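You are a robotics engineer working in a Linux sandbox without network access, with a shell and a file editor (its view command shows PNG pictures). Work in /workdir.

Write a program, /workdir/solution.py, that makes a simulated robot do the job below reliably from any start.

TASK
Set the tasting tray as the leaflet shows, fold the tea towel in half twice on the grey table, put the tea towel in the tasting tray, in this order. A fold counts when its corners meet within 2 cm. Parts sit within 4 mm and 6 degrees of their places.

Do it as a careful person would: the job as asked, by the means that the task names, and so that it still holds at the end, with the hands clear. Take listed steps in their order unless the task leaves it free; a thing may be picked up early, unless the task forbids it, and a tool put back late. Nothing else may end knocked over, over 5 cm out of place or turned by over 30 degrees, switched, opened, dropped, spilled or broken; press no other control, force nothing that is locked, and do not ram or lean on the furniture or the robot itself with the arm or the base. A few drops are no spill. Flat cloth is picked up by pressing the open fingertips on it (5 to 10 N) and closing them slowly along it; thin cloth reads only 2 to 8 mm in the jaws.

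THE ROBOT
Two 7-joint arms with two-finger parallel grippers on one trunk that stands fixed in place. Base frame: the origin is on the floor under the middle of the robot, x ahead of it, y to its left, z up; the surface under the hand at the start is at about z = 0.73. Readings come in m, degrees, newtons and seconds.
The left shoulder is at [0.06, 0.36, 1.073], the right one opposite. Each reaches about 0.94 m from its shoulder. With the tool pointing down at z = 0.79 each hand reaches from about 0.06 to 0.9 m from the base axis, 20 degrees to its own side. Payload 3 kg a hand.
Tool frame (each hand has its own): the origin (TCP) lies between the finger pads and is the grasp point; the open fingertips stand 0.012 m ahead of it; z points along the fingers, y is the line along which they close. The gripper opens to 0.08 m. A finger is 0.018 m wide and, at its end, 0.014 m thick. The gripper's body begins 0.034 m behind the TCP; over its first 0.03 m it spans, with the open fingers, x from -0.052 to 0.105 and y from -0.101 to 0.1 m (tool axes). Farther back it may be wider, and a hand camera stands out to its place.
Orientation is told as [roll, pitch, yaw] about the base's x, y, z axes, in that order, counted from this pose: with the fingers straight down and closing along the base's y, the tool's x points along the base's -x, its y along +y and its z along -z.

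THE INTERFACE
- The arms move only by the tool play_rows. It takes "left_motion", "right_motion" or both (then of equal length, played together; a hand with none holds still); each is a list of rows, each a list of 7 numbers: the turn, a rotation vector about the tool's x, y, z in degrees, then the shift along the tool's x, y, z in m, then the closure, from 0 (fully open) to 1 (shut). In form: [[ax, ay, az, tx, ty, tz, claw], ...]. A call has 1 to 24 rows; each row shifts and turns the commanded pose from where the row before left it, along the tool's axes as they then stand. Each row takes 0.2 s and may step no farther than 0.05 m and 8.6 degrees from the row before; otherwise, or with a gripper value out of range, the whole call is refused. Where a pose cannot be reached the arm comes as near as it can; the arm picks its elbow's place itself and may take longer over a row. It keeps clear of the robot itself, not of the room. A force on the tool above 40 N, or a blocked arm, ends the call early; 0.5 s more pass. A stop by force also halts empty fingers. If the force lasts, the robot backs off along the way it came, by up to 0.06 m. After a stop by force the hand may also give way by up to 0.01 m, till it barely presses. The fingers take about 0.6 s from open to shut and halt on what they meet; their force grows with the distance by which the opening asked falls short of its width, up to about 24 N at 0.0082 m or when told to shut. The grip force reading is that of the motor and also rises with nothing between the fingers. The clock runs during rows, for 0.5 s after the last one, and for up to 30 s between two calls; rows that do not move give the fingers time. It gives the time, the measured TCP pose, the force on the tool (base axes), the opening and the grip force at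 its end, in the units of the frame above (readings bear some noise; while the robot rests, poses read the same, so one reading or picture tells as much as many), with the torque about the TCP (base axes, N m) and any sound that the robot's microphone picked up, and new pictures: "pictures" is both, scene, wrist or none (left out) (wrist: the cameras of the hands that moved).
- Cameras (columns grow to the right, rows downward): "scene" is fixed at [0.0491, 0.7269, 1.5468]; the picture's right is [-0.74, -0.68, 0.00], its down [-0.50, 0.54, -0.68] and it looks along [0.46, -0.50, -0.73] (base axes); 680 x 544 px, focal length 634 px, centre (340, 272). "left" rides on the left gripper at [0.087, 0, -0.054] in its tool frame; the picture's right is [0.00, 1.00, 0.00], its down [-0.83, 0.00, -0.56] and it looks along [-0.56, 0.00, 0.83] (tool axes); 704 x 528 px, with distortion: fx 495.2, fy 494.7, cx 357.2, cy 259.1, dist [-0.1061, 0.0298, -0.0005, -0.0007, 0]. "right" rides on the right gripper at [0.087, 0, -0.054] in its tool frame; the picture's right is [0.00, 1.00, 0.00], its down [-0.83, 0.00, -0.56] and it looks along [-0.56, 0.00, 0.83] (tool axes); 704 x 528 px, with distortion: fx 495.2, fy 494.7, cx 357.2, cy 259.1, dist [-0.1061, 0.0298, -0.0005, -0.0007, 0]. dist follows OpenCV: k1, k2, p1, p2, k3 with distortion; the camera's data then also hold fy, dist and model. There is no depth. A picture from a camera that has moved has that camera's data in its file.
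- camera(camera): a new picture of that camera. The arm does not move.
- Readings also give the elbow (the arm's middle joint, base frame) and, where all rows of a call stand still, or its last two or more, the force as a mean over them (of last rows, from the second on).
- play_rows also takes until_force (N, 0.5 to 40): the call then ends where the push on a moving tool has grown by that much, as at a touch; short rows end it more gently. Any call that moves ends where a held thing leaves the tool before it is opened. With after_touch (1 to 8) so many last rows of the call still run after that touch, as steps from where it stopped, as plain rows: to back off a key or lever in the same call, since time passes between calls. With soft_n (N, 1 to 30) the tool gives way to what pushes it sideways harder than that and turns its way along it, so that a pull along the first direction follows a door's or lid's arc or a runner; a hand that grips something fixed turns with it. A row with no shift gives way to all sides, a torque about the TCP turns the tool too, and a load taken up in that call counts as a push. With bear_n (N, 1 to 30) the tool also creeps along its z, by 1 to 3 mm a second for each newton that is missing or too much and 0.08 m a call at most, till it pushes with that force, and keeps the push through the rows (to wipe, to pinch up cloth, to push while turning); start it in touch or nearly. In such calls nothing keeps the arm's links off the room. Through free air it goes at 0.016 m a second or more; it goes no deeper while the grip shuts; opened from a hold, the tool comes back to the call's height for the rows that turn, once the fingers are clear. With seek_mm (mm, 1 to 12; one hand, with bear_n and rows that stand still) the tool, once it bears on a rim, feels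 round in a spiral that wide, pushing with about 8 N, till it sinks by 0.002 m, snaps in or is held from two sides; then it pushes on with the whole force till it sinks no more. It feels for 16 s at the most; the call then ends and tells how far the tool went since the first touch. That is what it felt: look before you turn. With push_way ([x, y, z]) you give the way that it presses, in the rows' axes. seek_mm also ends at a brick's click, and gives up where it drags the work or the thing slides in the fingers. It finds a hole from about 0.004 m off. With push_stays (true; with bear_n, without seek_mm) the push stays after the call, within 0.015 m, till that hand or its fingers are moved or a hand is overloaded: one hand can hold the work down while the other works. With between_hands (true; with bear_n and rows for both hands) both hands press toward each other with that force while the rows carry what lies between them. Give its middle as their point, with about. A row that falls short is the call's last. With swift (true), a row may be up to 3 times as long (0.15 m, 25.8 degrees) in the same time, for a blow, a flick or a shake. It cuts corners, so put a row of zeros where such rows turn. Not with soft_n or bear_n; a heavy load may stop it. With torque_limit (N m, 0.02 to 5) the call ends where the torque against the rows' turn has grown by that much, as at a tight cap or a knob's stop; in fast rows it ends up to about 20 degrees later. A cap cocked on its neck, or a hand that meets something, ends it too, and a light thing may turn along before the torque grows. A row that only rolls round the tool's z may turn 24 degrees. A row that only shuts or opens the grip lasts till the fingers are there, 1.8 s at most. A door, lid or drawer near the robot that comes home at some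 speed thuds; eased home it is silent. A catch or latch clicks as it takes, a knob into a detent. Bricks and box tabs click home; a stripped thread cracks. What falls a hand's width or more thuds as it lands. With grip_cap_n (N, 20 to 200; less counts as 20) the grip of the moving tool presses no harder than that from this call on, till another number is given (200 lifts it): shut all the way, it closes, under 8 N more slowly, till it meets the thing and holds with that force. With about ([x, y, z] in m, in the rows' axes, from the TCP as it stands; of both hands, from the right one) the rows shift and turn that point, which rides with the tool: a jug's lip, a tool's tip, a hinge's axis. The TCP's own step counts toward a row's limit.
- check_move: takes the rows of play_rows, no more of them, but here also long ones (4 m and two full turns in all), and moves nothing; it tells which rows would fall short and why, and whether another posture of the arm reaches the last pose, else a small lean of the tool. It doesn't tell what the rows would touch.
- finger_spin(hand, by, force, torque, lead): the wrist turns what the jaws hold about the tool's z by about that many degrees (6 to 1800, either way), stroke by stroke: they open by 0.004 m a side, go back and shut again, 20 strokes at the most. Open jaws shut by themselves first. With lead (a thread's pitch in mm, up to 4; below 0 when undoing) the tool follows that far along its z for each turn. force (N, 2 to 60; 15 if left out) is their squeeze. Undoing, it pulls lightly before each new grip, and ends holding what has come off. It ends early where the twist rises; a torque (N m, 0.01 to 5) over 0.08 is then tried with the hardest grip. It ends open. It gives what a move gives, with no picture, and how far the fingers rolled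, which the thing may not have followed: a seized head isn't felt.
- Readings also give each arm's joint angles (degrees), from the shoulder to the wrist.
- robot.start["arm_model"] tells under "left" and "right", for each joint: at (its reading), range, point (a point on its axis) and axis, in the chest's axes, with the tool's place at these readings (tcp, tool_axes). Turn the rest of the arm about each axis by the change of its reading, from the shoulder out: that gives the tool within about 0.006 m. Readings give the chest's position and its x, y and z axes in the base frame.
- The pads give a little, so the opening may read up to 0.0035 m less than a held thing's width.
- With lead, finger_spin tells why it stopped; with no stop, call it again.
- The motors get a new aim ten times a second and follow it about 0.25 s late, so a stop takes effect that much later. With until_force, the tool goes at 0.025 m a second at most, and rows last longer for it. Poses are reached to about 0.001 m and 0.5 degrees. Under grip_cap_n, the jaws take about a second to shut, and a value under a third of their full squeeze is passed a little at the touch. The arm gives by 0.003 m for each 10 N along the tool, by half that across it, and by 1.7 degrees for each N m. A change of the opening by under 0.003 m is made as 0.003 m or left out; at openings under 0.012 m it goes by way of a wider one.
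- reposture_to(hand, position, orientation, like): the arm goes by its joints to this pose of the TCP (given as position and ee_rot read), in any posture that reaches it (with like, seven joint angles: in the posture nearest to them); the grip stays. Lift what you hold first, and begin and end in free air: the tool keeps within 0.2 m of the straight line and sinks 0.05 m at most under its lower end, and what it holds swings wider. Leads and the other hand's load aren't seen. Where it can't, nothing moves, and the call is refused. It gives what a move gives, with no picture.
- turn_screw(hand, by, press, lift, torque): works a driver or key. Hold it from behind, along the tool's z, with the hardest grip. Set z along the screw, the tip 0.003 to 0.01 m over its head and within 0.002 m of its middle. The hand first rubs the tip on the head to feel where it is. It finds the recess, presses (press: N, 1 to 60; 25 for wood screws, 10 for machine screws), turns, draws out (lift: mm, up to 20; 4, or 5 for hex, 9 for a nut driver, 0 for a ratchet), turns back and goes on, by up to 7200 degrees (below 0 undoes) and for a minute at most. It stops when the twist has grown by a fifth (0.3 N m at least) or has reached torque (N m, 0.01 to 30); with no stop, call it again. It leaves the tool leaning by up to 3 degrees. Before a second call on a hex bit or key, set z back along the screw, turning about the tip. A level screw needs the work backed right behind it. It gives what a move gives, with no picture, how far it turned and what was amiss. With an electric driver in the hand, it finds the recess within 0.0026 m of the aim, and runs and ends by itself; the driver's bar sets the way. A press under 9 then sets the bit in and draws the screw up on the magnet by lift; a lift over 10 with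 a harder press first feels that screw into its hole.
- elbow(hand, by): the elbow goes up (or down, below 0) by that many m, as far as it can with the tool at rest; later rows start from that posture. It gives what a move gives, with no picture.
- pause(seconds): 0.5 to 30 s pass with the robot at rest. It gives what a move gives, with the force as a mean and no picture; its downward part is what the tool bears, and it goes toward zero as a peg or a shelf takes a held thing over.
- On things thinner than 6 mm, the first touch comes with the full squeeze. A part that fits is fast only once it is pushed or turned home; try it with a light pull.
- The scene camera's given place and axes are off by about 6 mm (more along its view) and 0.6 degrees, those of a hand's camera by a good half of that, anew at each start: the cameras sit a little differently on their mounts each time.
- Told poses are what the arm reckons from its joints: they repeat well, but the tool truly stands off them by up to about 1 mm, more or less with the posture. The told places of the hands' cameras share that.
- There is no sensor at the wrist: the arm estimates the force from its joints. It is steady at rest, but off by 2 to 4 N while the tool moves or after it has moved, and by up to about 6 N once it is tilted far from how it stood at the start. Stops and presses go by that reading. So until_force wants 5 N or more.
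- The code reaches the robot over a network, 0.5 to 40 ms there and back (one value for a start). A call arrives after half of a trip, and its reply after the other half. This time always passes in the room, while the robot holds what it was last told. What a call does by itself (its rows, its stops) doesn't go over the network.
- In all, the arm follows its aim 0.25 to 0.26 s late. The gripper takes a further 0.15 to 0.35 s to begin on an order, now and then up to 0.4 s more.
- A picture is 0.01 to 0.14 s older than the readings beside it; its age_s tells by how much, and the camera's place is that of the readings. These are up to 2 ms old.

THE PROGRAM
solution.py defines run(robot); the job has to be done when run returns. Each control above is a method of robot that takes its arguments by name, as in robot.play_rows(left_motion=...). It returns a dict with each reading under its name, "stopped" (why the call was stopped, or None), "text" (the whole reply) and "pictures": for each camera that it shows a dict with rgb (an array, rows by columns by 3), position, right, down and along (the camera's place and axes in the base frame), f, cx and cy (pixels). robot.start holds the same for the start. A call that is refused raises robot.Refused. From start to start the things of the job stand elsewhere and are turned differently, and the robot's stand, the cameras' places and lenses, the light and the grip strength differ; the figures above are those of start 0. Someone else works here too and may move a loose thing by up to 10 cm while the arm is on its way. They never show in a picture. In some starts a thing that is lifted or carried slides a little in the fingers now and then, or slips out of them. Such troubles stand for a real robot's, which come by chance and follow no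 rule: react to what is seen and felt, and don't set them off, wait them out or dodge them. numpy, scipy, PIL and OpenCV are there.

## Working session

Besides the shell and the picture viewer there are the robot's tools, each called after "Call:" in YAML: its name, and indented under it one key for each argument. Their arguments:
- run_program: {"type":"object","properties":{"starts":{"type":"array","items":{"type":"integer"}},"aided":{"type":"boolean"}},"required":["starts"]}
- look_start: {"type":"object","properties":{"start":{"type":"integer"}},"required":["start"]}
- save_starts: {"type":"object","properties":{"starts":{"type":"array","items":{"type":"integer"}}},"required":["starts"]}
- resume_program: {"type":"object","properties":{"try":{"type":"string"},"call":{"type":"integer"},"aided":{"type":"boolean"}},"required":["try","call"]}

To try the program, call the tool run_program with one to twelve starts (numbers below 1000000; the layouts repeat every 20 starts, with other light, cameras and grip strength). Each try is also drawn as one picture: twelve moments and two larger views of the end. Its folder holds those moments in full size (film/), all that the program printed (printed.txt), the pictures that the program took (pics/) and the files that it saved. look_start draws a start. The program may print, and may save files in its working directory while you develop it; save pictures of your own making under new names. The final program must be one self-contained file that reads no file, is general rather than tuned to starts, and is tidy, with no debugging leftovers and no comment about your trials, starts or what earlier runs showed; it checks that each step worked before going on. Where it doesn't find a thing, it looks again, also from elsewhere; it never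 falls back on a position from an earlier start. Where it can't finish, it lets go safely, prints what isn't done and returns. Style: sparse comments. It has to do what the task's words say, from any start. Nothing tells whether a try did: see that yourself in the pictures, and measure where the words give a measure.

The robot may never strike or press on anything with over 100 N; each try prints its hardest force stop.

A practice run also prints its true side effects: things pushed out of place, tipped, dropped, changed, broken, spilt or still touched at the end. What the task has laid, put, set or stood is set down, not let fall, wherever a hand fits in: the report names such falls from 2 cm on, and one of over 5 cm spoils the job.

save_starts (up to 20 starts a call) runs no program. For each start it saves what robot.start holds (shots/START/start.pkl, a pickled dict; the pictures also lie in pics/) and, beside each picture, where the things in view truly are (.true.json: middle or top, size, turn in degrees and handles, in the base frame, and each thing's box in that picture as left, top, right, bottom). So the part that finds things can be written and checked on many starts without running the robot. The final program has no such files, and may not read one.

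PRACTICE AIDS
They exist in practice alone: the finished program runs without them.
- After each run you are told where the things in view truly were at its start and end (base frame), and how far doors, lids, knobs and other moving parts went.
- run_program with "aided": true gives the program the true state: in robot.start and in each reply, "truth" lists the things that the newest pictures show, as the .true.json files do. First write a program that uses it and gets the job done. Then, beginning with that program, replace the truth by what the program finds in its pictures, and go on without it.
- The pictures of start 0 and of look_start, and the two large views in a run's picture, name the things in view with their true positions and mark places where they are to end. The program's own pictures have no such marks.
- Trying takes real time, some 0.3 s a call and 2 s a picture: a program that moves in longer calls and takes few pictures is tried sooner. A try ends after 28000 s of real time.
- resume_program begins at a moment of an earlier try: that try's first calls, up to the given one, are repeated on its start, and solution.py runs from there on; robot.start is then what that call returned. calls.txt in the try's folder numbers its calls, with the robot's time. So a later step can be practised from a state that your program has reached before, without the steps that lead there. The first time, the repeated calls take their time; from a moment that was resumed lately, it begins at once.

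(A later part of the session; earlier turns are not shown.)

```bash
cd /workdir; cat src/60_towel.py
```

```text
# ---------------------------------------------------------------- folding the towel

# Axes to lean the hand about: any, the one that keeps both fingertips equally high, and the pinched ridge.
ANY, LEVEL, RIDGE = tuple(range(0, 360, 30)), (90, 270), (0, 180)
FACING = {"left": -90.0, "right": 90.0}
OUTWARD = {"left": np.array([0.0, 1.0]), "right": np.array([0.0, -1.0])}


@dataclass
class Grip:
    xy: np.ndarray
    yaw: float
    opening: float = 0.05
    still: tuple = (0.0, 0.0)
    dip: float = 0.0   # degrees by which the moving finger stands lower
    pitch: float = 0.0


def sides(corners):
    """Lengths of the left, far, right and near side."""
    return np.linalg.norm(np.roll(corners, -1, 0) - corners, axis=1)


def diagonals(corners):
    return np.linalg.norm(corners[:2] - corners[2:], axis=1)


def bisector(corners, k):
    return unit(unit(corners[k - 1] - corners[k]) + unit(corners[k - 3] - corners[k]))


def crease(corners):
    """(middle, heading, length) of the line that best folds the far corners onto the near ones."""
    spans = corners[1:3] - corners[::3]
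    offset = (corners[0] + corners[1] - corners[2] - corners[3]) / 2
    turns = heading(offset) + np.arange(-10, 10, 0.1)
    turn = min(turns, key=lambda t: (offset @ way(t + 90)) ** 2 + np.mean((spans @ way(t)) ** 2))
    return corners.mean(0), turn, np.linalg.norm(offset)


def abreast(y, gap, places):
    """Points for both hands, side by side, at each (x, height)."""
    return {hand: [at(np.array([x, y]) + gap / 2 * OUTWARD[hand], z) for x, z in places] for hand in HANDS}


class TowelFolder:
    def __init__(self, bench):
        self.bench, self.arms = bench, bench.arms
        self.folds = 0
        self.tips_tried = 0
        self.spreads = 0
        self.pulls = 0
        self.length = LONG
        self.lined_up = False
        self.place = bench.tray.spot(0.13, 0.5)

    # The free part of the table: from its near edge to the leaflet, and leftwards from the tray.
    @property
    def near(self):
        edge = self.bench.near_edge
        return edge[0] + edge[1] * (self.right + 0.3) if edge else self.bench.tray.row[0] - 0.093

    @property
    def far(self):
        feet = [self.bench.leaflet_x(self.right + y) for y in (0.05, 0.45)] if self.bench.leaflet else []
        return min(feet + [self.near + 0.42])

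    @property
    def right(self):
        return max(self.bench.tray.spot(ahead, 0.105)[1] for ahead in (-0.04, 0.32))

    @property
    def lane(self):
        return float(np.clip(0.52, self.near + 0.17, self.far - 0.17))

    @property
    def flat_place(self):
        return np.array([self.near + np.clip(0.63 - self.near, 0.16, 0.17), self.centre_line(0.35)])

    def centre_line(self, room):
        """Where both arms work easily on something that needs this much room from the tray."""
        return max(self.right + room, np.interp(self.near, (0.25, 0.47), (-0.02, 0.08)))

    def posture(self, hand, point, yaw, bearings=ANY, pitch=0.0):
        """(cost, axes) with the least lean that the arm needs here, about one of these axes."""
        body = hand_points(0.05)
        body = body[body[:, 2] < -0.03]
        best = (np.inf, None)
        for lean in range(0, 41 if bearings == LEVEL else 76, 5):
            if lean / 40 > best[0]:
                break
            for bearing in bearings if lean else (0,):
                axes = Rotation.from_rotvec(np.radians(lean) * np.r_[way(yaw + bearing), 0]).as_matrix() @ tool(yaw, pitch)
                effort = strain(hand, point, axes)
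                cost = lean / (15 if bearings == LEVEL else 40) + effort ** 2 + 10 * max(0.0, effort - 0.7)
                if cost < best[0]:
                    points = body @ axes.T + point
                    over = points[points[:, 0] > self.near - 0.01, 2].min(initial=2) - TABLE
                    cost += 10 * ramp(min(self.bench.room(points), over), 0.01, -0.01)
                    best = min(best, (cost, axes), key=lambda b: b[0])
        return best

    def yaw(self, hand):
        return heading(self.arms.axes(hand)[:, 1]) - 90

    def holding(self, hand):
        return self.arms.opening[hand] == 0 and 0.0008 < self.arms.width(hand) < 0.025

    def lead(self, paths, yaws, step=0.03, bearings=ANY, pitch=0.0):
        """Carry the towel along straight legs."""
        poses = {hand: [] for hand in paths}
        last = {hand: self.arms.point(hand) for hand in paths}
        for goals in zip(*paths.values()):
            count = int(max(np.linalg.norm(goal - last[hand]) for hand, goal in zip(paths, goals)) / 0.15) + 1
            for hand, goal in zip(paths, goals):
                points = np.linspace(last[hand], goal, count + 1)[1:]
                poses[hand] += [(p, self.posture(hand, p, yaws[hand], bearings, pitch)[1]) for p in points]
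                last[hand] = goal
        self.carry(poses, step)

    def carry(self, poses, step):
        stopped = self.arms.follow(poses, step)
        if stopped or not all(map(self.holding, poses)):
            raise Trouble(f"the towel was not carried through ({stopped})")
        if any(np.linalg.norm(self.arms.point(hand) - path[-1][0]) > 0.02 for hand, path in poses.items()):
            raise Trouble("a hand fell short with the towel")

    def press(self, hands, depth):
        """Feel down for the cloth and press on it; a stop ends the press of both hands, so both touch first."""
        arms = self.arms
        for hand in hands:
            if not arms.move(hand, at(arms.point(hand), 0.004), step=0.004, until_force=8):
                raise Trouble("the fingers did not reach the towel")
        arms.shift(hands, -depth * UP)
        note("   press", [(round((arms.point(h)[2] - TABLE) * 1e3, 1), round(arms.force(h)[2])) for h in hands])

    def work_fingers(self, openings, still):
        """Open or shut slowly while pressing; a stop by force halts the fingers, so go on after it."""
        if still is None:
            self.arms.grip_each(dict.fromkeys(openings, 0.018))
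        for _ in range(3 if still else 0):
            stroke = max(abs(self.arms.width(hand) - opening) for hand, opening in openings.items())
            if stroke < 0.012 or not self.arms.grip_each(openings, int(stroke / 0.0037), still):
                break
            note("  halted", [self.arms.width(h) for h in openings])
        self.arms.grip_each(openings)

    def bite(self, depth, still):
        """Press, shut the fingers and lift a little; still tells for each hand which finger keeps its place."""
        arms, hands = self.arms, list(still)
        self.press(hands, depth)
        self.work_fingers(dict.fromkeys(hands, 0.0), still if np.any(list(still.values())) else None)
        if all(map(self.holding, hands)):
            arms.shift(hands, 0.02 * UP, 0.005)
        note("  pinched", [arms.width(h) for h in hands])
        if not all(map(self.holding, hands)):
            self.let_go(hands)
            raise Trouble("the towel is not in the fingers")

    def hover(self, grips, pile=0.025):
        """Bring the fingers just over the cloth; pile is how high it may lie there."""
        for hand, grip in grips.items():
            self.arms.opening[hand] = grip.opening
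            axes = self.posture(hand, at(grip.xy, 0.013), grip.yaw, LEVEL, grip.pitch)[1]
            axes = Rotation.from_rotvec(np.r_[normal(grip.still), 0] * -grip.dip, degrees=True).as_matrix() @ axes
            self.bench.travel(hand, at(grip.xy, pile + 0.05), axes, step=0.048)
            self.arms.move(hand, at(grip.xy, pile + 0.015), axes, 0.02)

    def pinch(self, grips, pile=0.025, depth=0.0025):
        self.hover(grips, pile)
        self.bite(depth, {hand: grip.still for hand, grip in grips.items()})

    def tip_grip(self, hand, tip):
        """Across a narrow tip, else along one of its edges."""
        self.tips_tried += 1
        xy = tip.point + 0.02 * tip.inward
        turns = (0, 180) if tip.angle < 65 and self.tips_tried % 3 else (45, 135, -45, -135)
        yaw = min((wrap(heading(tip.inward) + turn) for turn in turns),
                  key=lambda y: self.posture(hand, at(xy, 0.013), y, LEVEL)[0] + abs(y - FACING[hand] / 2) / 200)
        note("  tip", hand, (tip.point * 1e3).round(), round(tip.angle), round(yaw))
        return {hand: Grip(xy, yaw)}

    def lift_off(self, hands):
        self.arms.follow({h: [(p, self.posture(h, p, self.yaw(h))[1])] for h in hands for p in [self.arms.point(h) + 0.07 * UP]}, 0.02)

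    def let_go(self, hands):
        self.arms.grip(hands, 0.045)
        self.lift_off(hands)

    def cloth_at(self, hand, xy, distance, yaw=0.0):
        view = self.bench.look_at(hand, at(xy + 0.11 * distance * way(yaw)), distance, yaw)
        return Cloth(view, Grid.around(xy, 0.42, 0.001), self.bench.tray)

    def look(self):
        """The whole towel, with both hands clear of it."""
        bench = self.bench
        elsewhere = [bench.tray.spot(*spot) for spot in ((0.13, 0.5), (0.18, 0.05), (0.2, 0.75), (0.0, 0.3), (0.35, 0.3))]
        for xy in [self.place] + elsewhere:
            for distance in ((0.52, 0.46, 0.34)[self.folds], 0.56, 0.62):
                hand, other = HANDS if xy[1] > self.right + 0.03 else HANDS[::-1]
                if dist(self.arms.point(other), PARK[other]) > 0.02:
                    bench.park(other)
                cloth = self.cloth_at(hand, xy, distance)
                if cloth.area < 0.004:
                    break
                self.place = xy = cloth.middle
                if cloth.whole or distance > 0.6:
                    return cloth
        raise Trouble("the towel was not found")

    def fetch(self, cloth):
        """Bring the towel over from the tray's side."""
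        self.bench.park("left")
        self.pinch({"right": Grip(cloth.deepest(), 90.0, 0.04)}, 0.06)
        above = at((self.lane, self.right + 0.3), 0.45)
        self.lead({"right": [at(self.arms.point("right"), 0.45), above, at(above, 0.07)]}, FACING)
        self.let_go(["right"])
        self.place = above[:2]

    def trail(self, height):
        """Let the towel hang from the left hand and draw it over the table's edge; the tip of its tail is then a corner."""
        start = np.array([self.near, max(self.right + 0.14, -0.12)])
        held = self.arms.point("left")
        self.lead({"left": [at(held, 0.25), at((held[:2] + start) / 2, 0.48), at(start - [0.05, 0], 0.48), at(start - [0.05, 0], height - 0.06)]}, FACING, 0.04)
        self.arms.wait(0.5)
        rec(self, "hang")
        path = ((0.1, 0.02, height - 0.03), (0.32, 0.08, height), (0.31, 0.25, 0.75 * height), (0.29, 0.44, 0.06))
        self.lead({"left": [at(start + [x, y], z) for x, y, z in path]}, FACING, 0.03)
        self.place = start + [0.2, 0.26]
        return self.arms.point("left")

    def open_out(self, cloth):
        """Get hold of two opposite corners and lay the towel down as two triangles."""
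        arms = self.arms
        if self.posture("left", at(cloth.deepest(), 0.013), -90, LEVEL)[0] > 4:
            return self.fetch(cloth)
        tip = cloth.farthest(cloth.middle + [0.05, 0])
        first = cloth.deepest() if self.folds else tip.point + 0.06 * tip.inward
        self.pinch({"left": Grip(first, min(heading(tip.inward), wrap(heading(tip.inward) + 180), key=lambda y: abs(y + 45)))}, 0.04)
        self.folds = self.spreads = 0
        end = self.trail(0.27)
        for least in (0.39, 0.37, 0.3):
            self.let_go(["left"])
            tail = self.look().farthest(end)
            rec(self, "tail", tail=tail.point, length=dist(tail.point, end), angle=tail.angle)
            self.pinch(self.tip_grip("left", tail), 0.035)
            end = self.trail(0.36)
            tail = self.cloth_at("right", self.place - [0.04, 0.18], 0.46, 20).farthest(end)
            rec(self, "tail", tail=tail.point, length=dist(tail.point, end), angle=tail.angle)
            if dist(tail.point, end) > least:
                break
            self.bench.park("right")
        else:
            raise Trouble("the towel does not hang out")
        self.pinch(self.tip_grip("right", tail), 0.035)
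        gap = dist(*map(arms.point, HANDS))
        y, end = self.centre_line(0.37), np.clip(0.36, self.near + 0.05, self.far - 0.29)
        self.lead({hand: [arms.point(hand) + 0.08 * UP] for hand in HANDS}, {hand: self.yaw(hand) for hand in HANDS})
        self.lead(abreast(y - 0.03, gap, [(self.lane, 0.35)]), FACING)
        gap = self.tauten(0.56)
        rec(self, "diagonal", gap=gap)
        gap -= 0.008 + 0.3 * max(0.0, gap - LONG)
        self.lead(abreast(y, gap, [(self.far - 0.03, 0.32)] + self.downhill(end, 0.025)), FACING)
        self.let_go(HANDS)
        self.place = np.array([end + 0.12, y])

    def downhill(self, end, height):
        """From before the leaflet towards the robot, gently at first so that the tail trails."""
        return [(end + (self.far - 0.03 - end) * run, height + (0.27 - height) * drop)
                for run, drop in ((1, 1), (0.68, 0.8), (0.38, 0.54), (0.14, 0.24), (0, 0))]

    def over_edge(self, y, gap, hang, yaws, end, height, pitch=0.0):
        """Let the cloth down in front of the table and draw it over the edge, so that its tail cannot tuck under."""
        self.lead(abreast(y, gap, [(self.near - 0.035, hang + 0.05)]), yaws, 0.03, RIDGE, pitch)
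        self.arms.wait(0.5)
        reach = hang - 0.06
        places = [(-0.03, reach), (0.5 * reach, max(0.6 * reach, height + 0.03)), (reach, height + 0.018), (end, height)]
        self.lead(abreast(y, gap, [(self.near + x, z) for x, z in places]), yaws, 0.02, RIDGE, pitch)

    def edge_grip(self, cloth, tip, along, side):
        """At this end of a long edge, which runs along from it with the towel on that side."""
        ring = cloth.outline[np.abs(np.linalg.norm(cloth.outline - tip, axis=1) - 0.058) < 0.002]
        border = unit(ring[(ring @ side).argmax()] - tip) if len(ring) else side
        if border @ along < 0.45:
            return Grip(tip + 0.013 * along + 0.028 * side, heading(along), 0.036)
        return Grip(tip + 0.025 * unit(along + border), heading(along), 0.045)

    def tauten(self, longest, force=6):
        """Draw the hands apart until the towel between them is straight; returns their gap."""
        arms = self.arms
        line = arms.point("left") - arms.point("right")
        arms.shift(["left"], unit(line) * (longest - np.linalg.norm(line)), 0.005, until_force=force)
        note("  span", round(np.linalg.norm(line), 3), round(dist(*map(arms.point, HANDS)), 3), [arms.width(h) for h in HANDS])
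        return dist(*map(arms.point, HANDS))

    def spread(self, cloth, ends, side):
        """Hang the towel from its far long edge and lay it flat, the same face up."""
        arms = self.arms
        self.spreads, self.pulls = self.spreads + 1, 0
        right, left = sorted(ends, key=lambda p: p[1])
        along = unit(left - right)
        grips = {"left": self.edge_grip(cloth, left, -along, side), "right": self.edge_grip(cloth, right, along, side)}
< truncated lines 304-311 >
...ear + 0.105
        self.over_edge(y, gap, SHORT, FACING, end, 0.045)
        # A step back on the way down turns the pinched border outward; opening under pressure then undoes the pinch.
        self.lead(abreast(y, gap, [(self.near + end - x, z) for x, z in ((0, 0.034), (0.008, 0.019), (0, 0.019))]), FACING, 0.008, LEVEL)
        rec(self, "laid")
        self.press(HANDS, 0.002)
        self.work_fingers(dict.fromkeys(HANDS, 0.036), dict.fromkeys(HANDS, (-1.0, 0.0)))
        self.lift_off(HANDS)
        self.place = np.array([self.near + 0.18, y])

    def draw_apart(self, corners, moves):
        """Press on two corners and move each by so much; that takes out pleats, waves and shear."""
        arms = self.arms
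        self.pulls += 1
        ends = dict(zip(HANDS, sorted(moves, key=(1, 0, 3, 2).index)))
        spots = {hand: corners[k] + 0.036 * bisector(corners, k) for hand, k in ends.items()}
        grips = {hand: Grip(spots[hand], FACING[hand], 0.01) for hand in sorted(HANDS, key=lambda h: spots[h][0])}
        if dist(*spots.values()) < SHORT:
            nearer = next(iter(grips))
            grips[nearer] = Grip(spots[nearer], FACING[nearer] / 2, 0.01, pitch=-15)
        self.hover(grips)
        self.press(HANDS, 0.003)
        arms.follow({h: [(arms.point(h) + np.r_[moves[k], 0], arms.axes(h))] for h, k in ends.items()}, 0.0025, bear_n=12)
        rec(self, "pulled", moves=list(moves.values()))
        note("  pulled", {k: (m * 1e3).round() for k, m in moves.items()}, [arms.force(h) for h in HANDS])
        self.lift_off(HANDS)

    def stretch(self, corners, k):
        """Draw the side that follows this corner to its full length."""
        start, end, beyond, before = np.roll(corners, -k, 0)
        along, pull = unit(beyond - before), (SHORT, LONG)[k % 2] - dist(start, end) + 0.01
        back = np.clip((pull + (start + end - before - beyond) @ along) / 2, 0, pull)
        self.draw_apart(corners, {k: -back * along, (k + 1) % 4: (pull - back) * along})

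    def square_up(self, corners):
        """Draw out the shorter diagonal, and bring the towel to its place with it."""
        lengths, middle = diagonals(corners), corners.mean(0)
        k = lengths.argmin()
        pull = unit(corners[k] - middle) * (np.ptp(lengths) / 4 + 0.004)
        shift = np.clip(self.flat_place - middle, -0.03, 0.03)
        self.draw_apart(corners, {k: shift + pull, k + 2: shift - pull})

    def slide(self, hand, xy, yaw, goals):
        """Press the open fingers on the cloth and slide it through these (xy, yaw)."""
        arms = self.arms
        arms.opening[hand] = 0.08
        self.bench.travel(hand, at(xy, 0.07), tool(yaw), step=0.048)
        arms.move(hand, at(xy, 0.035), tool(yaw), 0.02)
        self.press([hand], 0.001)
        height = arms.point(hand)[2] - TABLE
        arms.follow({hand: [(at(p, height), tool(turned)) for p, turned in goals]}, 0.012)
        note("   slid", arms.force(hand))
        arms.shift([hand], 0.07 * UP, 0.02)

    def draw(self, y, gap, places, step=0.02):
        """Carry the fold through each (x from the table's edge, height, lean), leaning as nearly so as the arms allow."""
        poses = {hand: [] for hand in HANDS}
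        for x, height, wish in places:
            points = {hand: path[0] for hand, path in abreast(y, gap, [(self.near + x, height)]).items()}

            def axes(hand, lean):
                return Rotation.from_euler("y", lean, degrees=True).as_matrix() @ tool(FACING[hand])

            def cost(lean):
                return abs(lean - wish) / 100 + 20 * ramp(max(strain(h, points[h], axes(h, lean)) for h in HANDS), 0.7, 3)

            lean = min(range(-20, 60), key=cost)
            for hand in HANDS:
                poses[hand].append((points[hand], axes(hand, lean)))
        self.carry(poses, step)

    def fold_lengthwise(self, corners):
        """Pinch a ridge between the near and the far half, let both hang, and lay them down one on the other."""
        arms, half = self.arms, SHORT / 2
        opening, inset, lean, off = V["fold1"]
        middle, turn, length = crease(corners)
        middle = middle + off * way(turn - 90)
        self.pinch({hand: Grip(middle - (length / 2 - inset) * way(yaw), yaw, opening)
                    for hand, yaw in (("left", turn - 180), ("right", turn))}, 0.02, 0.004)
        rec(self, "held")
        self.folds = 1
        gap, y = dist(*map(arms.point, HANDS)) + 0.001, self.centre_line(V["y1"])
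        self.draw(middle[1], gap, [(middle[0] - self.near, half + 0.045, 0)])
        rec(self, "hung")
        self.draw(y, gap, [(-0.04, half + 0.045, 0), (-0.04, half - 0.035, lean)], 0.03)
        self.draw(y, gap, [(0.03, half * 0.58, lean), (half * 0.62, 0.08, lean), (half - 0.015, 0.08, lean)])
        self.draw(y, gap, [(half + 0.025, 0.06, 0.8 * lean), (half + 0.045, 0.04, 0.58 * lean)], 0.01)
        rec(self, "laid")
        self.place = np.array([self.near + 0.045 + half / 2, y])
        arms.grip(HANDS, 0.03)
        arms.shift(HANDS, np.array([0.025, 0, 0]), 0.005)
        arms.shift(HANDS, 0.05 * UP, 0.02)

    def beyond_end(self, xy):
        return xy[1] - np.polyval(self.bench.left_end[::-1], xy[0])

    def overhang(self, corners):
        """How far the strip stands out over the table's end; it droops there, so go by its other end."""
        left, right = corners[:2].mean(0), corners[2:].mean(0)
        if self.beyond_end(left) < -0.01:
            self.length = dist(left, right)
        return self.beyond_end(right + self.length * unit(left - right))

    def push_out(self, corners):
        """Slide the strip by its leading end until it stands out a little over the table's end."""
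        along = unit(corners[0] + corners[1] - corners[2] - corners[3])
        xy, shift = corners[:2].mean(0) - 0.06 * along, V["over"] - self.overhang(corners)
        if shift < 0:
            xy, shift = corners[2:].mean(0) + 0.06 * along, shift - 0.05
        self.slide("left", xy, heading(along) - 180, [(xy + shift * along, heading(along) - 180)])
        self.place = corners.mean(0) + shift * along

    def clamp(self, corners, inset):
        """Take the overhanging edge flat between the fingers, this far from its near end.

        Returns the hand's pose for any (way towards the right, height, roll)."""
        arms = self.arms
        along = unit(corners[0] + corners[1] - corners[2] - corners[3])
        edge = corners[0] + inset * unit(corners[1] + corners[2] - corners[0] - corners[3])
        start = edge + (0.0145 - self.beyond_end(edge)) * along

        def pose(run, height, roll):
            return at(start - run * along, height), spin(heading(along) - 90) @ tool(0, 0, roll)

        arms.opening["left"] = 0.07
        arms.follow({"left": [pose(-0.06, 0.2, -40), pose(-0.07, 0.005, -80)]})
        if arms.move("left", *pose(0.0035, 0.005, -80), 0.02):
            raise Trouble("the hand did not reach the table's end")
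        arms.opening["left"] = 0.02
        arms.move("left", *pose(0, 0.005, -80))
        arms.grip(["left"], 0.0)
        rec(self, "clamped")
        return pose

    def fold_across(self, corners):
        """Turn the strip's overhanging end over onto its other end."""
        arms = self.arms
        run = self.length - 2 * (self.overhang(corners) - 0.0145) - V["short"]
        pose = self.clamp(corners, V["inset"])
        for leg in V["path"]:
            self.carry({"left": [pose(share * run, height, roll) for share, height, roll in leg]}, 0.018)
        self.folds, self.lined_up, self.place = 2, False, (corners[:2].mean(0) + 3 * corners[2:].mean(0)) / 4
        arms.grip(["left"], 0.036)
        arms.follow({"left": [pose(run + 0.03, 0.045, 35), pose(run + 0.05, 0.1, 35)]}, 0.008)

    def bend(self, corners, inset, rolls):
        """Bend the overhanging edge about the table's edge."""
        arms = self.arms
        pose = self.clamp(corners, inset)

        def about_tips(roll, rise=0.0):
            return pose(0.012 * (1 + np.sin(np.radians(roll))), 0.004 + rise + 0.012 * np.cos(np.radians(roll)), roll)

        for goal in rolls:
            now = np.degrees(np.arcsin(np.clip(arms.axes("left")[2, 1], -1, 1)))
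            self.carry({"left": [about_tips(roll) for roll in np.linspace(now, goal, 5)[1:]]}, 0.01)
            rec(self, "bent")
        arms.move("left", *about_tips(rolls[-1], 0.003))
        arms.grip(["left"], 0.02)
        arms.move("left", *about_tips(rolls[-1], 0.07), 0.015)

    def shove(self, hand, corners, place, turn, yaw):
        """Slide the packet to this place, turned by so much; the hand ends at this yaw."""
        middle, self.place = corners.mean(0), place
        self.slide(hand, middle, yaw - turn, [((middle + place) / 2, yaw), (place, yaw)])

    def line_up(self, corners):
        """Slide the packet beside the tray, with its first fold towards the tray."""
        tray, middle = self.bench.tray, corners.mean(0)
        facing = heading(corners[1] + corners[2] - corners[0] - corners[3]) + 90 * (not self.lined_up)
        self.place, self.lined_up = tray.spot(0.17, 0.24), True
        self.bench.park("left")
        self.slide("right", middle, facing, [((middle + self.place) / 2 + [0, 0.02], tray.yaw), (self.place, tray.yaw)])

    def take_lip(self, corners):
        arms, tray = self.arms, self.bench.tray
        onward = unit(corners[2] + corners[3] - corners[0] - corners[1])
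        self.bench.park("left")
        opening, inside, share, depth = V["lip"]
        xy = corners[3] + share * (corners[2] - corners[3]) + (opening / 2 - inside) * onward
        self.pinch({"right": Grip(xy, heading(onward) + 90, opening, -onward)}, depth=depth)
        rec(self, "held"); V.get("pic") and arms.look("right")
        self.place = tray.spot(0.185, 0)
        for left, height in V["over_wall2"]:
            self.lead({"right": [at(tray.spot(0.182 + (share - 0.5) * LONG / 2, left), height)]}, {"right": tray.yaw}, 0.015)
            rec(self, "way")
        arms.grip(["right"], 0.02)
        arms.shift(["right"], np.r_[0.008 * way(tray.yaw - 90), 0.006], 0.006)
        arms.shift(["right"], 0.07 * UP, 0.02)

    def put_in_tray(self, corners):
        """Take the packet by its last fold and draw it over the tray's side."""
        arms, tray = self.arms, self.bench.tray
        onward = unit(corners[2] + corners[3] - corners[0] - corners[1])
        self.bench.park("left")
        opening, inside, dip, depth, share = V["put"]
        xy = corners[3] + share * (corners[2] - corners[3]) + (opening / 2 - inside) * onward
        self.pinch({"right": Grip(xy, heading(onward) + 90, opening, -onward, dip)}, depth=depth)
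        rec(self, "held"); V.get("pic") and arms.look("right")
        self.place = tray.spot(0.185, 0)
        path = [at(tray.spot(0.182 + (share - 0.5) * LONG / 2, left), height) for left, height in V["over_wall"]]
        self.lead({"right": path}, {"right": tray.yaw}, 0.015)
        arms.grip(["right"], 0.025)
        arms.shift(["right"], np.r_[0.012 * way(tray.yaw - 90), 0.006], 0.006)
        arms.shift(["right"], 0.07 * UP, 0.02)

    def is_rectangle(self, cloth, corners, width, length, slack, ragged):
        turn = heading(corners[0] + corners[1] - corners[2] - corners[3]) - 90
        return (cloth.whole and abs(turn) < 20 and cloth.raggedness(corners) < ragged
                and np.abs(sides(corners) - [width, length] * 2).max() < slack)

    def step(self):
        """Look, and do what the towel's shape calls for; returns whether it lies folded in the tray."""
        cloth = self.look()
        corners = cloth.corners()
        lack = [SHORT, LONG] * 2 - sides(corners)
        note("LOOK", self.folds, "area %.4f" % cloth.area, cloth.whole, (sides(corners) * 1e3).round(), (diagonals(corners) * 1e3).round(), "rag %.0f" % (cloth.raggedness(corners) * 1e3), spy(self, False))
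        rec(self, "look", False, corners=corners, folds=self.folds, area=cloth.area, rag=cloth.raggedness(corners))
        if self.folds == 2 and self.bench.tray.gap(cloth.middle) < -0.05:
            return True
        if self.folds == 2 and self.lined_up and self.is_rectangle(cloth, corners, LONG / 2, SHORT / 2, 0.05, 0.04):
            if self.bench.tray.gap(corners).min() > 0.04:
                self.put_in_tray(corners)
            else:
                self.line_up(corners)
        elif self.folds == 2 and self.is_rectangle(cloth, corners, SHORT / 2, LONG / 2, 0.05, 0.04):
            self.line_up(corners)
        elif self.folds == 1 and self.is_rectangle(cloth, corners, SHORT / 2, LONG, 0.04, 0.04):
            if not self.bench.left_end:
                self.bench.find_table_end(self.near + 0.2)
            if abs(self.overhang(corners) - V['over']) > 0.005:
                self.push_out(corners)
            else:
                self.fold_across(corners)
        elif self.is_rectangle(cloth, corners, SHORT, LONG, 0.07, 0.035) and lack.max() > 0.007 and self.pulls < 5:
            self.stretch(corners, lack.argmax())
        elif self.is_rectangle(cloth, corners, SHORT, LONG, 0.022, V["rag"]):
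            self.folds = 0
            if (np.ptp(diagonals(corners)) > 0.007 or dist(corners.mean(0), self.flat_place) > 0.025) and self.pulls < 8:
                self.square_up(corners)
            else:
                self.fold_lengthwise(corners)
        elif not self.folds and self.spreads < 3 and (edge := cloth.long_edge()):
            self.spread(cloth, *edge)
        else:
            self.open_out(cloth)
        return False

    def recover(self):
        """Lower what is held onto the table and get the hands clear."""
        arms = self.arms
        held = [hand for hand in HANDS if self.holding(hand)]
        for hand in HANDS:
            if hand not in held:
                if arms.point(hand)[2] < TABLE + 0.1:
                    self.let_go([hand])
                arms.move(hand, arms.point(hand) + np.r_[0.12 * OUTWARD[hand], 0.05])
        if held:
            middle = np.mean([arms.point(hand) for hand in held], axis=0)
            self.place = np.array([self.lane, np.clip(middle[1], self.right + 0.27, self.right + 0.45)])
            if middle[2] > TABLE + 0.1 or middle[0] < self.near + 0.1:
                places = {hand: arms.point(hand)[:2] + self.place - middle[:2] for hand in held}
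                for height in (max(middle[2] - TABLE, 0.3), 0.06):
                    arms.follow({h: [(p, self.posture(h, p, self.yaw(h))[1])] for h in held for p in [at(places[h], height)]}, 0.03)
            self.let_go(held)
        for hand in HANDS:
            arms.untangle(hand)

    def run(self):
        for _ in range(40):
            try:
                if self.step():
                    return
            except Trouble as trouble:
                note("TROUBLE", trouble)
                self.recover()
        raise Trouble("the towel could not be folded")
```

```bash
cd /workdir; sed -n 296,314p src/60_towel.py; cat src/00_head.py; cat src/50_cloth.py
```

```text
    def spread(self, cloth, ends, side):
        """Hang the towel from its far long edge and lay it flat, the same face up."""
        arms = self.arms
        self.spreads, self.pulls = self.spreads + 1, 0
        right, left = sorted(ends, key=lambda p: p[1])
        along = unit(left - right)
        grips = {"left": self.edge_grip(cloth, left, -along, side), "right": self.edge_grip(cloth, right, along, side)}
        self.pinch(grips)
        rec(self, "edge", grips={h: [g.xy, g.yaw, g.opening] for h, g in grips.items()})
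        gap, y = dist(*map(arms.point, HANDS)), self.flat_place[1]
        self.lead({hand: [arms.point(hand) + np.r_[0.05 * side, 0.12]] for hand in HANDS}, {hand: self.yaw(hand) for hand in HANDS})
        self.lead(abreast(y, gap, [(self.lane, 0.34)]), FACING)
        gap = self.tauten(LONG - 0.02) - 0.008
        rec(self, "hung")
        end = self.flat_place[0] - self.near + 0.105
        self.over_edge(y, gap, SHORT, FACING, end, 0.045)
        # A step back on the way down turns the pinched border outward; opening under pressure then undoes the pinch.
        self.lead(abreast(y, gap, [(self.near + end - x, z) for x, z in ((0, 0.034), (0.008, 0.019), (0, 0.019))]), FACING, 0.008, LEVEL)
"""Set the tasting tray, fold the tea towel in half twice and put it in the tray."""
from dataclasses import dataclass
from itertools import permutations

import cv2
import numpy as np
from scipy import ndimage
from scipy.optimize import least_squares
from scipy.spatial.transform import Rotation

TABLE = 0.73
HANDS = ("left", "right")
SHOULDER = {"left": np.array([0.06, 0.36, 1.073]), "right": np.array([0.06, -0.36, 1.073])}
PARK = {"left": np.array([0.42, 0.45, 1.1]), "right": np.array([0.42, -0.42, 1.1])}
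LENS = np.array([0.087, 0.0, -0.054])
LENS_AXIS = np.array([-0.56, 0.0, 0.83])
UP = np.array([0.0, 0.0, 1.0])


class Trouble(Exception):
    """A step did not work; it may be tried again."""


def unit(v):
    v = np.asarray(v, float)
    return v / max(np.linalg.norm(v), 1e-9)


def dist(a, b):
    return float(np.linalg.norm(np.asarray(a)[:2] - np.asarray(b)[:2]))


def at(xy, height=0.0):
    """The point at this height over the table."""
    return np.array([xy[0], xy[1], TABLE + height])


def heading(v):
    return float(np.degrees(np.arctan2(v[1], v[0])))


def way(degrees):
    return np.array([np.cos(np.radians(degrees)), np.sin(np.radians(degrees))])


def wrap(degrees):
    return (degrees + 180) % 360 - 180


def spin(degrees):
    return Rotation.from_euler("z", degrees, degrees=True).as_matrix()


def tool(yaw=0.0, pitch=0.0, roll=0.0):
    return Rotation.from_euler("xyz", [roll, pitch, yaw], degrees=True).as_matrix() @ np.diag([-1.0, 1.0, -1.0])


def frame(point, axes):
    return np.r_[np.c_[axes, point], [[0, 0, 0, 1]]]


def carried(matrix, points):
    return points @ matrix[:3, :3].T + matrix[:3, 3]


def ramp(value, low, high):
    return np.clip((value - low) / (high - low), 0, 1)


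def block(x, y, z, step=0.008):
    """Points that fill a box."""
    axes = [np.linspace(a, b, int(np.ceil(abs(b - a) / step)) + 1) for a, b in (x, y, z)]
    return np.stack(np.meshgrid(*axes), -1).reshape(-1, 3)



# ---------------------------------------------------------------- seeing the towel

LONG, SHORT = 0.442, 0.293


def normal(v):
    return np.array([-v[1], v[0]])


def disc(radius):
    return cv2.getStructuringElement(cv2.MORPH_ELLIPSE, (2 * radius + 1,) * 2)


@dataclass
class Tip:
    point: np.ndarray
    inward: np.ndarray
    angle: float


class Cloth:
    """The towel's outline on a level plane, as one picture shows it."""

    def __init__(self, view, grid, tray, height=0.003):
        self.grid = grid
        rgb, valid = view.chart(grid, height)
        r, b = hues(blur(rgb, 1.0))
        grey = valid & (is_grey(r, b) > 0.5) & (rgb.mean(2) > 35)
        r, b = (v - (np.median(v[grey]) if grey.sum() > 2000 else 0) for v in (r, b))
        green = (-(r + b) / 2).astype(np.float32)
        local = tray.local(grid.points())
        allowed = valid & ~((local[..., 0] < 0.045) & (local[..., 1] < 0.125)) & (rgb.max(2) > 14)
        deep = allowed & (green > 0.15) & (r < -0.12) & (b < -0.05)
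        deep = cv2.morphologyEx(deep.astype(np.uint8), cv2.MORPH_OPEN, disc(2))
        beside = cv2.dilate(deep, disc(12))
        bare = grey & (beside == 0) & (np.abs(green) < 0.05)
        green -= cv2.blur(green * bare, (81, 81)) / (cv2.blur(bare.astype(np.float32), (81, 81)) + 0.01)
        # The pale stripes are only a little greener than the table.
        pale = allowed & (green > np.maximum(0.038, 0.45 * cv2.dilate(green * deep, disc(2)))) & (r < 0.05)
        mask = cv2.morphologyEx(pale.astype(np.uint8) & beside, cv2.MORPH_OPEN, disc(1))
        mask = cv2.morphologyEx(mask, cv2.MORPH_CLOSE, disc(7))
        contours = cv2.findContours(mask, cv2.RETR_EXTERNAL, cv2.CHAIN_APPROX_NONE)[0]
        contour = max(contours, key=cv2.contourArea, default=np.zeros((1, 1, 2), np.int32))
        self.mask = cv2.drawContours(np.zeros_like(mask), [contour], 0, 1, -1)
        self.area = self.mask.sum() * grid.cell ** 2
        self.middle = grid.xy(ndimage.center_of_mass(self.mask))
        self.outline = ndimage.gaussian_filter1d(grid.xy(contour[:, 0, ::-1]), 1.5, axis=0, mode="wrap")
        self.seen = grid.read(cv2.erode(np.pad(valid[1:-1, 1:-1], 1).astype(np.uint8), disc(3)), self.outline) > 0.5
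        self.whole = self.seen.mean() > 0.985
        a, c = slopes(blur(np.log(rgb[..., 0] + 8), 1.0))
        weave = (a + 1j * c) ** 4 / (a * a + c * c + 1e-6) ** 1.5 * cv2.erode(self.mask, disc(3))
        self.weave = [blur(v, 9) for v in (weave.real, weave.imag, np.abs(weave))]

    def covers(self, xy):
        return self.grid.read(self.mask, np.asarray(xy)) > 0.5

    def tips(self):
        """The outline's convex corners."""
        points = self.outline
        before, after = (np.roll(points, n, 0) - points for n in (28, -28))
        before, after = (v / (np.linalg.norm(v, axis=1)[:, None] + 1e-9) for v in (before, after))
        angle = np.degrees(np.arccos(np.clip((before * after).sum(1), -1, 1)))
        angle[~self.covers(points + 0.006 * (before + after)) | ~self.seen] = 180
        sharp = (angle < 130) & (angle == ndimage.minimum_filter1d(angle, 61, mode="wrap"))
        return [Tip(points[k], unit(before[k] + after[k]), angle[k]) for k in np.nonzero(sharp)[0]]

    def farthest(self, origin):
        """The outline's tip that lies farthest from this point."""
        point = self.outline[np.linalg.norm(self.outline - origin[:2], axis=1).argmax()]
        ring = point + 0.055 * np.array([way(turn) for turn in range(0, 360, 3)])
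        inside = self.covers(ring)
        return Tip(point, unit((ring[inside] - point).sum(0) + 0.01 * (self.middle - point)), 360 * inside.mean())

    def deepest(self):
        return self.grid.xy(np.unravel_index(cv2.distanceTransform(self.mask, cv2.DIST_L2, 3).argmax(), self.mask.shape))

    def checks(self, points):
        """The way that the checks run at these points, as a fourfold angle in complex form."""
        real, imag, total = (self.grid.read(v, points) for v in self.weave)
        return (real + 1j * imag) / (total + 1e-3)

    def long_edge(self):
        """(ends, way into the towel) of the neatest long edge that lies on top, on the far side; the checks run with it."""
        best = (np.inf, None)
        for corner, end in permutations(self.tips(), 2):
            along, length = unit(end.point - corner.point), dist(corner.point, end.point)
            side = np.sign(corner.inward @ normal(along)) * normal(along)
            if (70 < corner.angle < 122 and 0.4 < corner.inward @ along < 0.9 and end.inward @ along < -0.3
                    and side[0] < -0.6 and 0.8 * LONG < length < 1.06 * LONG):
                ways = self.checks(corner.point + 0.028 * side + np.arange(0.04, 0.27, 0.01)[:, None] * along)
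                first = ways[:5].mean()
                parallel = (first / complex(*along) ** 4).real / (abs(first) + 0.02)
                steady = (ways[11:].mean() * first.conjugate()).real / (abs(first) + 0.1)
                flaws = abs(length - LONG) / 0.02 + sum(max(0, tip.angle - 98) for tip in (corner, end)) / 15
                note("   edge", (corner.point * 1e3).round(), (end.point * 1e3).round(), round(steady, 2), round(parallel, 2), round(flaws, 2))
                if parallel > 0.84 and steady > 0.38:
                    best = min(best, (flaws, ((corner.point, end.point), side)), key=lambda e: e[0])
        return best[1]

    def side(self, start, end):
        """The outline near the start of this side, as a line (point, direction)."""
        along = unit(end - start)
        run, off = (self.outline - start) @ along, (self.outline - start) @ normal(along)
        step = np.roll(self.outline, 5, 0) - np.roll(self.outline, -5, 0)
        near = (run > 0.012) & (run < 0.08) & (np.abs(off) < 0.03) & self.seen
        near &= np.abs(step @ along) > 2 * np.abs(step @ normal(along))
        if near.sum() < 15:
            return None
        middle = np.median(self.outline[near], axis=0)
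        if np.ptp(run[near]) < 0.04:
            return middle, along
        line = cv2.fitLine((self.outline[near] * 1e3).astype(np.float32), cv2.DIST_L1, 0, 0.01, 0.01).ravel()
        return line[2:] / 1e3, line[:2].astype(float)

    def corner(self, guess, first, second):
        """Where the two sides meet that run from about here in these directions, or None."""
        for _ in range(2):
            lines = [self.side(guess, guess + direction) for direction in (first, second)]
            if not all(lines) or abs(lines[0][1] @ normal(lines[1][1])) < 0.5:
                return None
            (p, u), (q, v) = lines
            guess = p + u * ((q - p) @ normal(v)) / (u @ normal(v))
        return guess

    def corners(self):
        """Near left, far left, far right and near right, taking the outline for a rectangle."""
        box = cv2.boxPoints(cv2.minAreaRect((self.outline * 1e3).astype(np.float32))).astype(float) / 1e3
        middle = box.mean(0)
        box = sorted(box, key=lambda p: -heading(p - middle))
        box = [self.outline[((self.outline - middle) @ (unit(box[k] - box[k - 1]) + unit(box[k] - box[k - 3]))).argmax()]
               for k in range(4)]
        fitted = [self.corner(box[k], box[k - 1] - box[k], box[k - 3] - box[k]) for k in range(4)]
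        return np.array([rough if fine is None else fine for rough, fine in zip(box, fitted)])

    def raggedness(self, corners):
        """How far the outline and the figure of these corners part."""
        figure = np.concatenate([np.linspace(corners[k - 1], corners[k], 150) for k in range(4)])
        gaps = np.linalg.norm(figure[:, None] - self.outline[::2], axis=2)
        return float(max(gaps.min(0).max(), gaps.min(1).max()))
```

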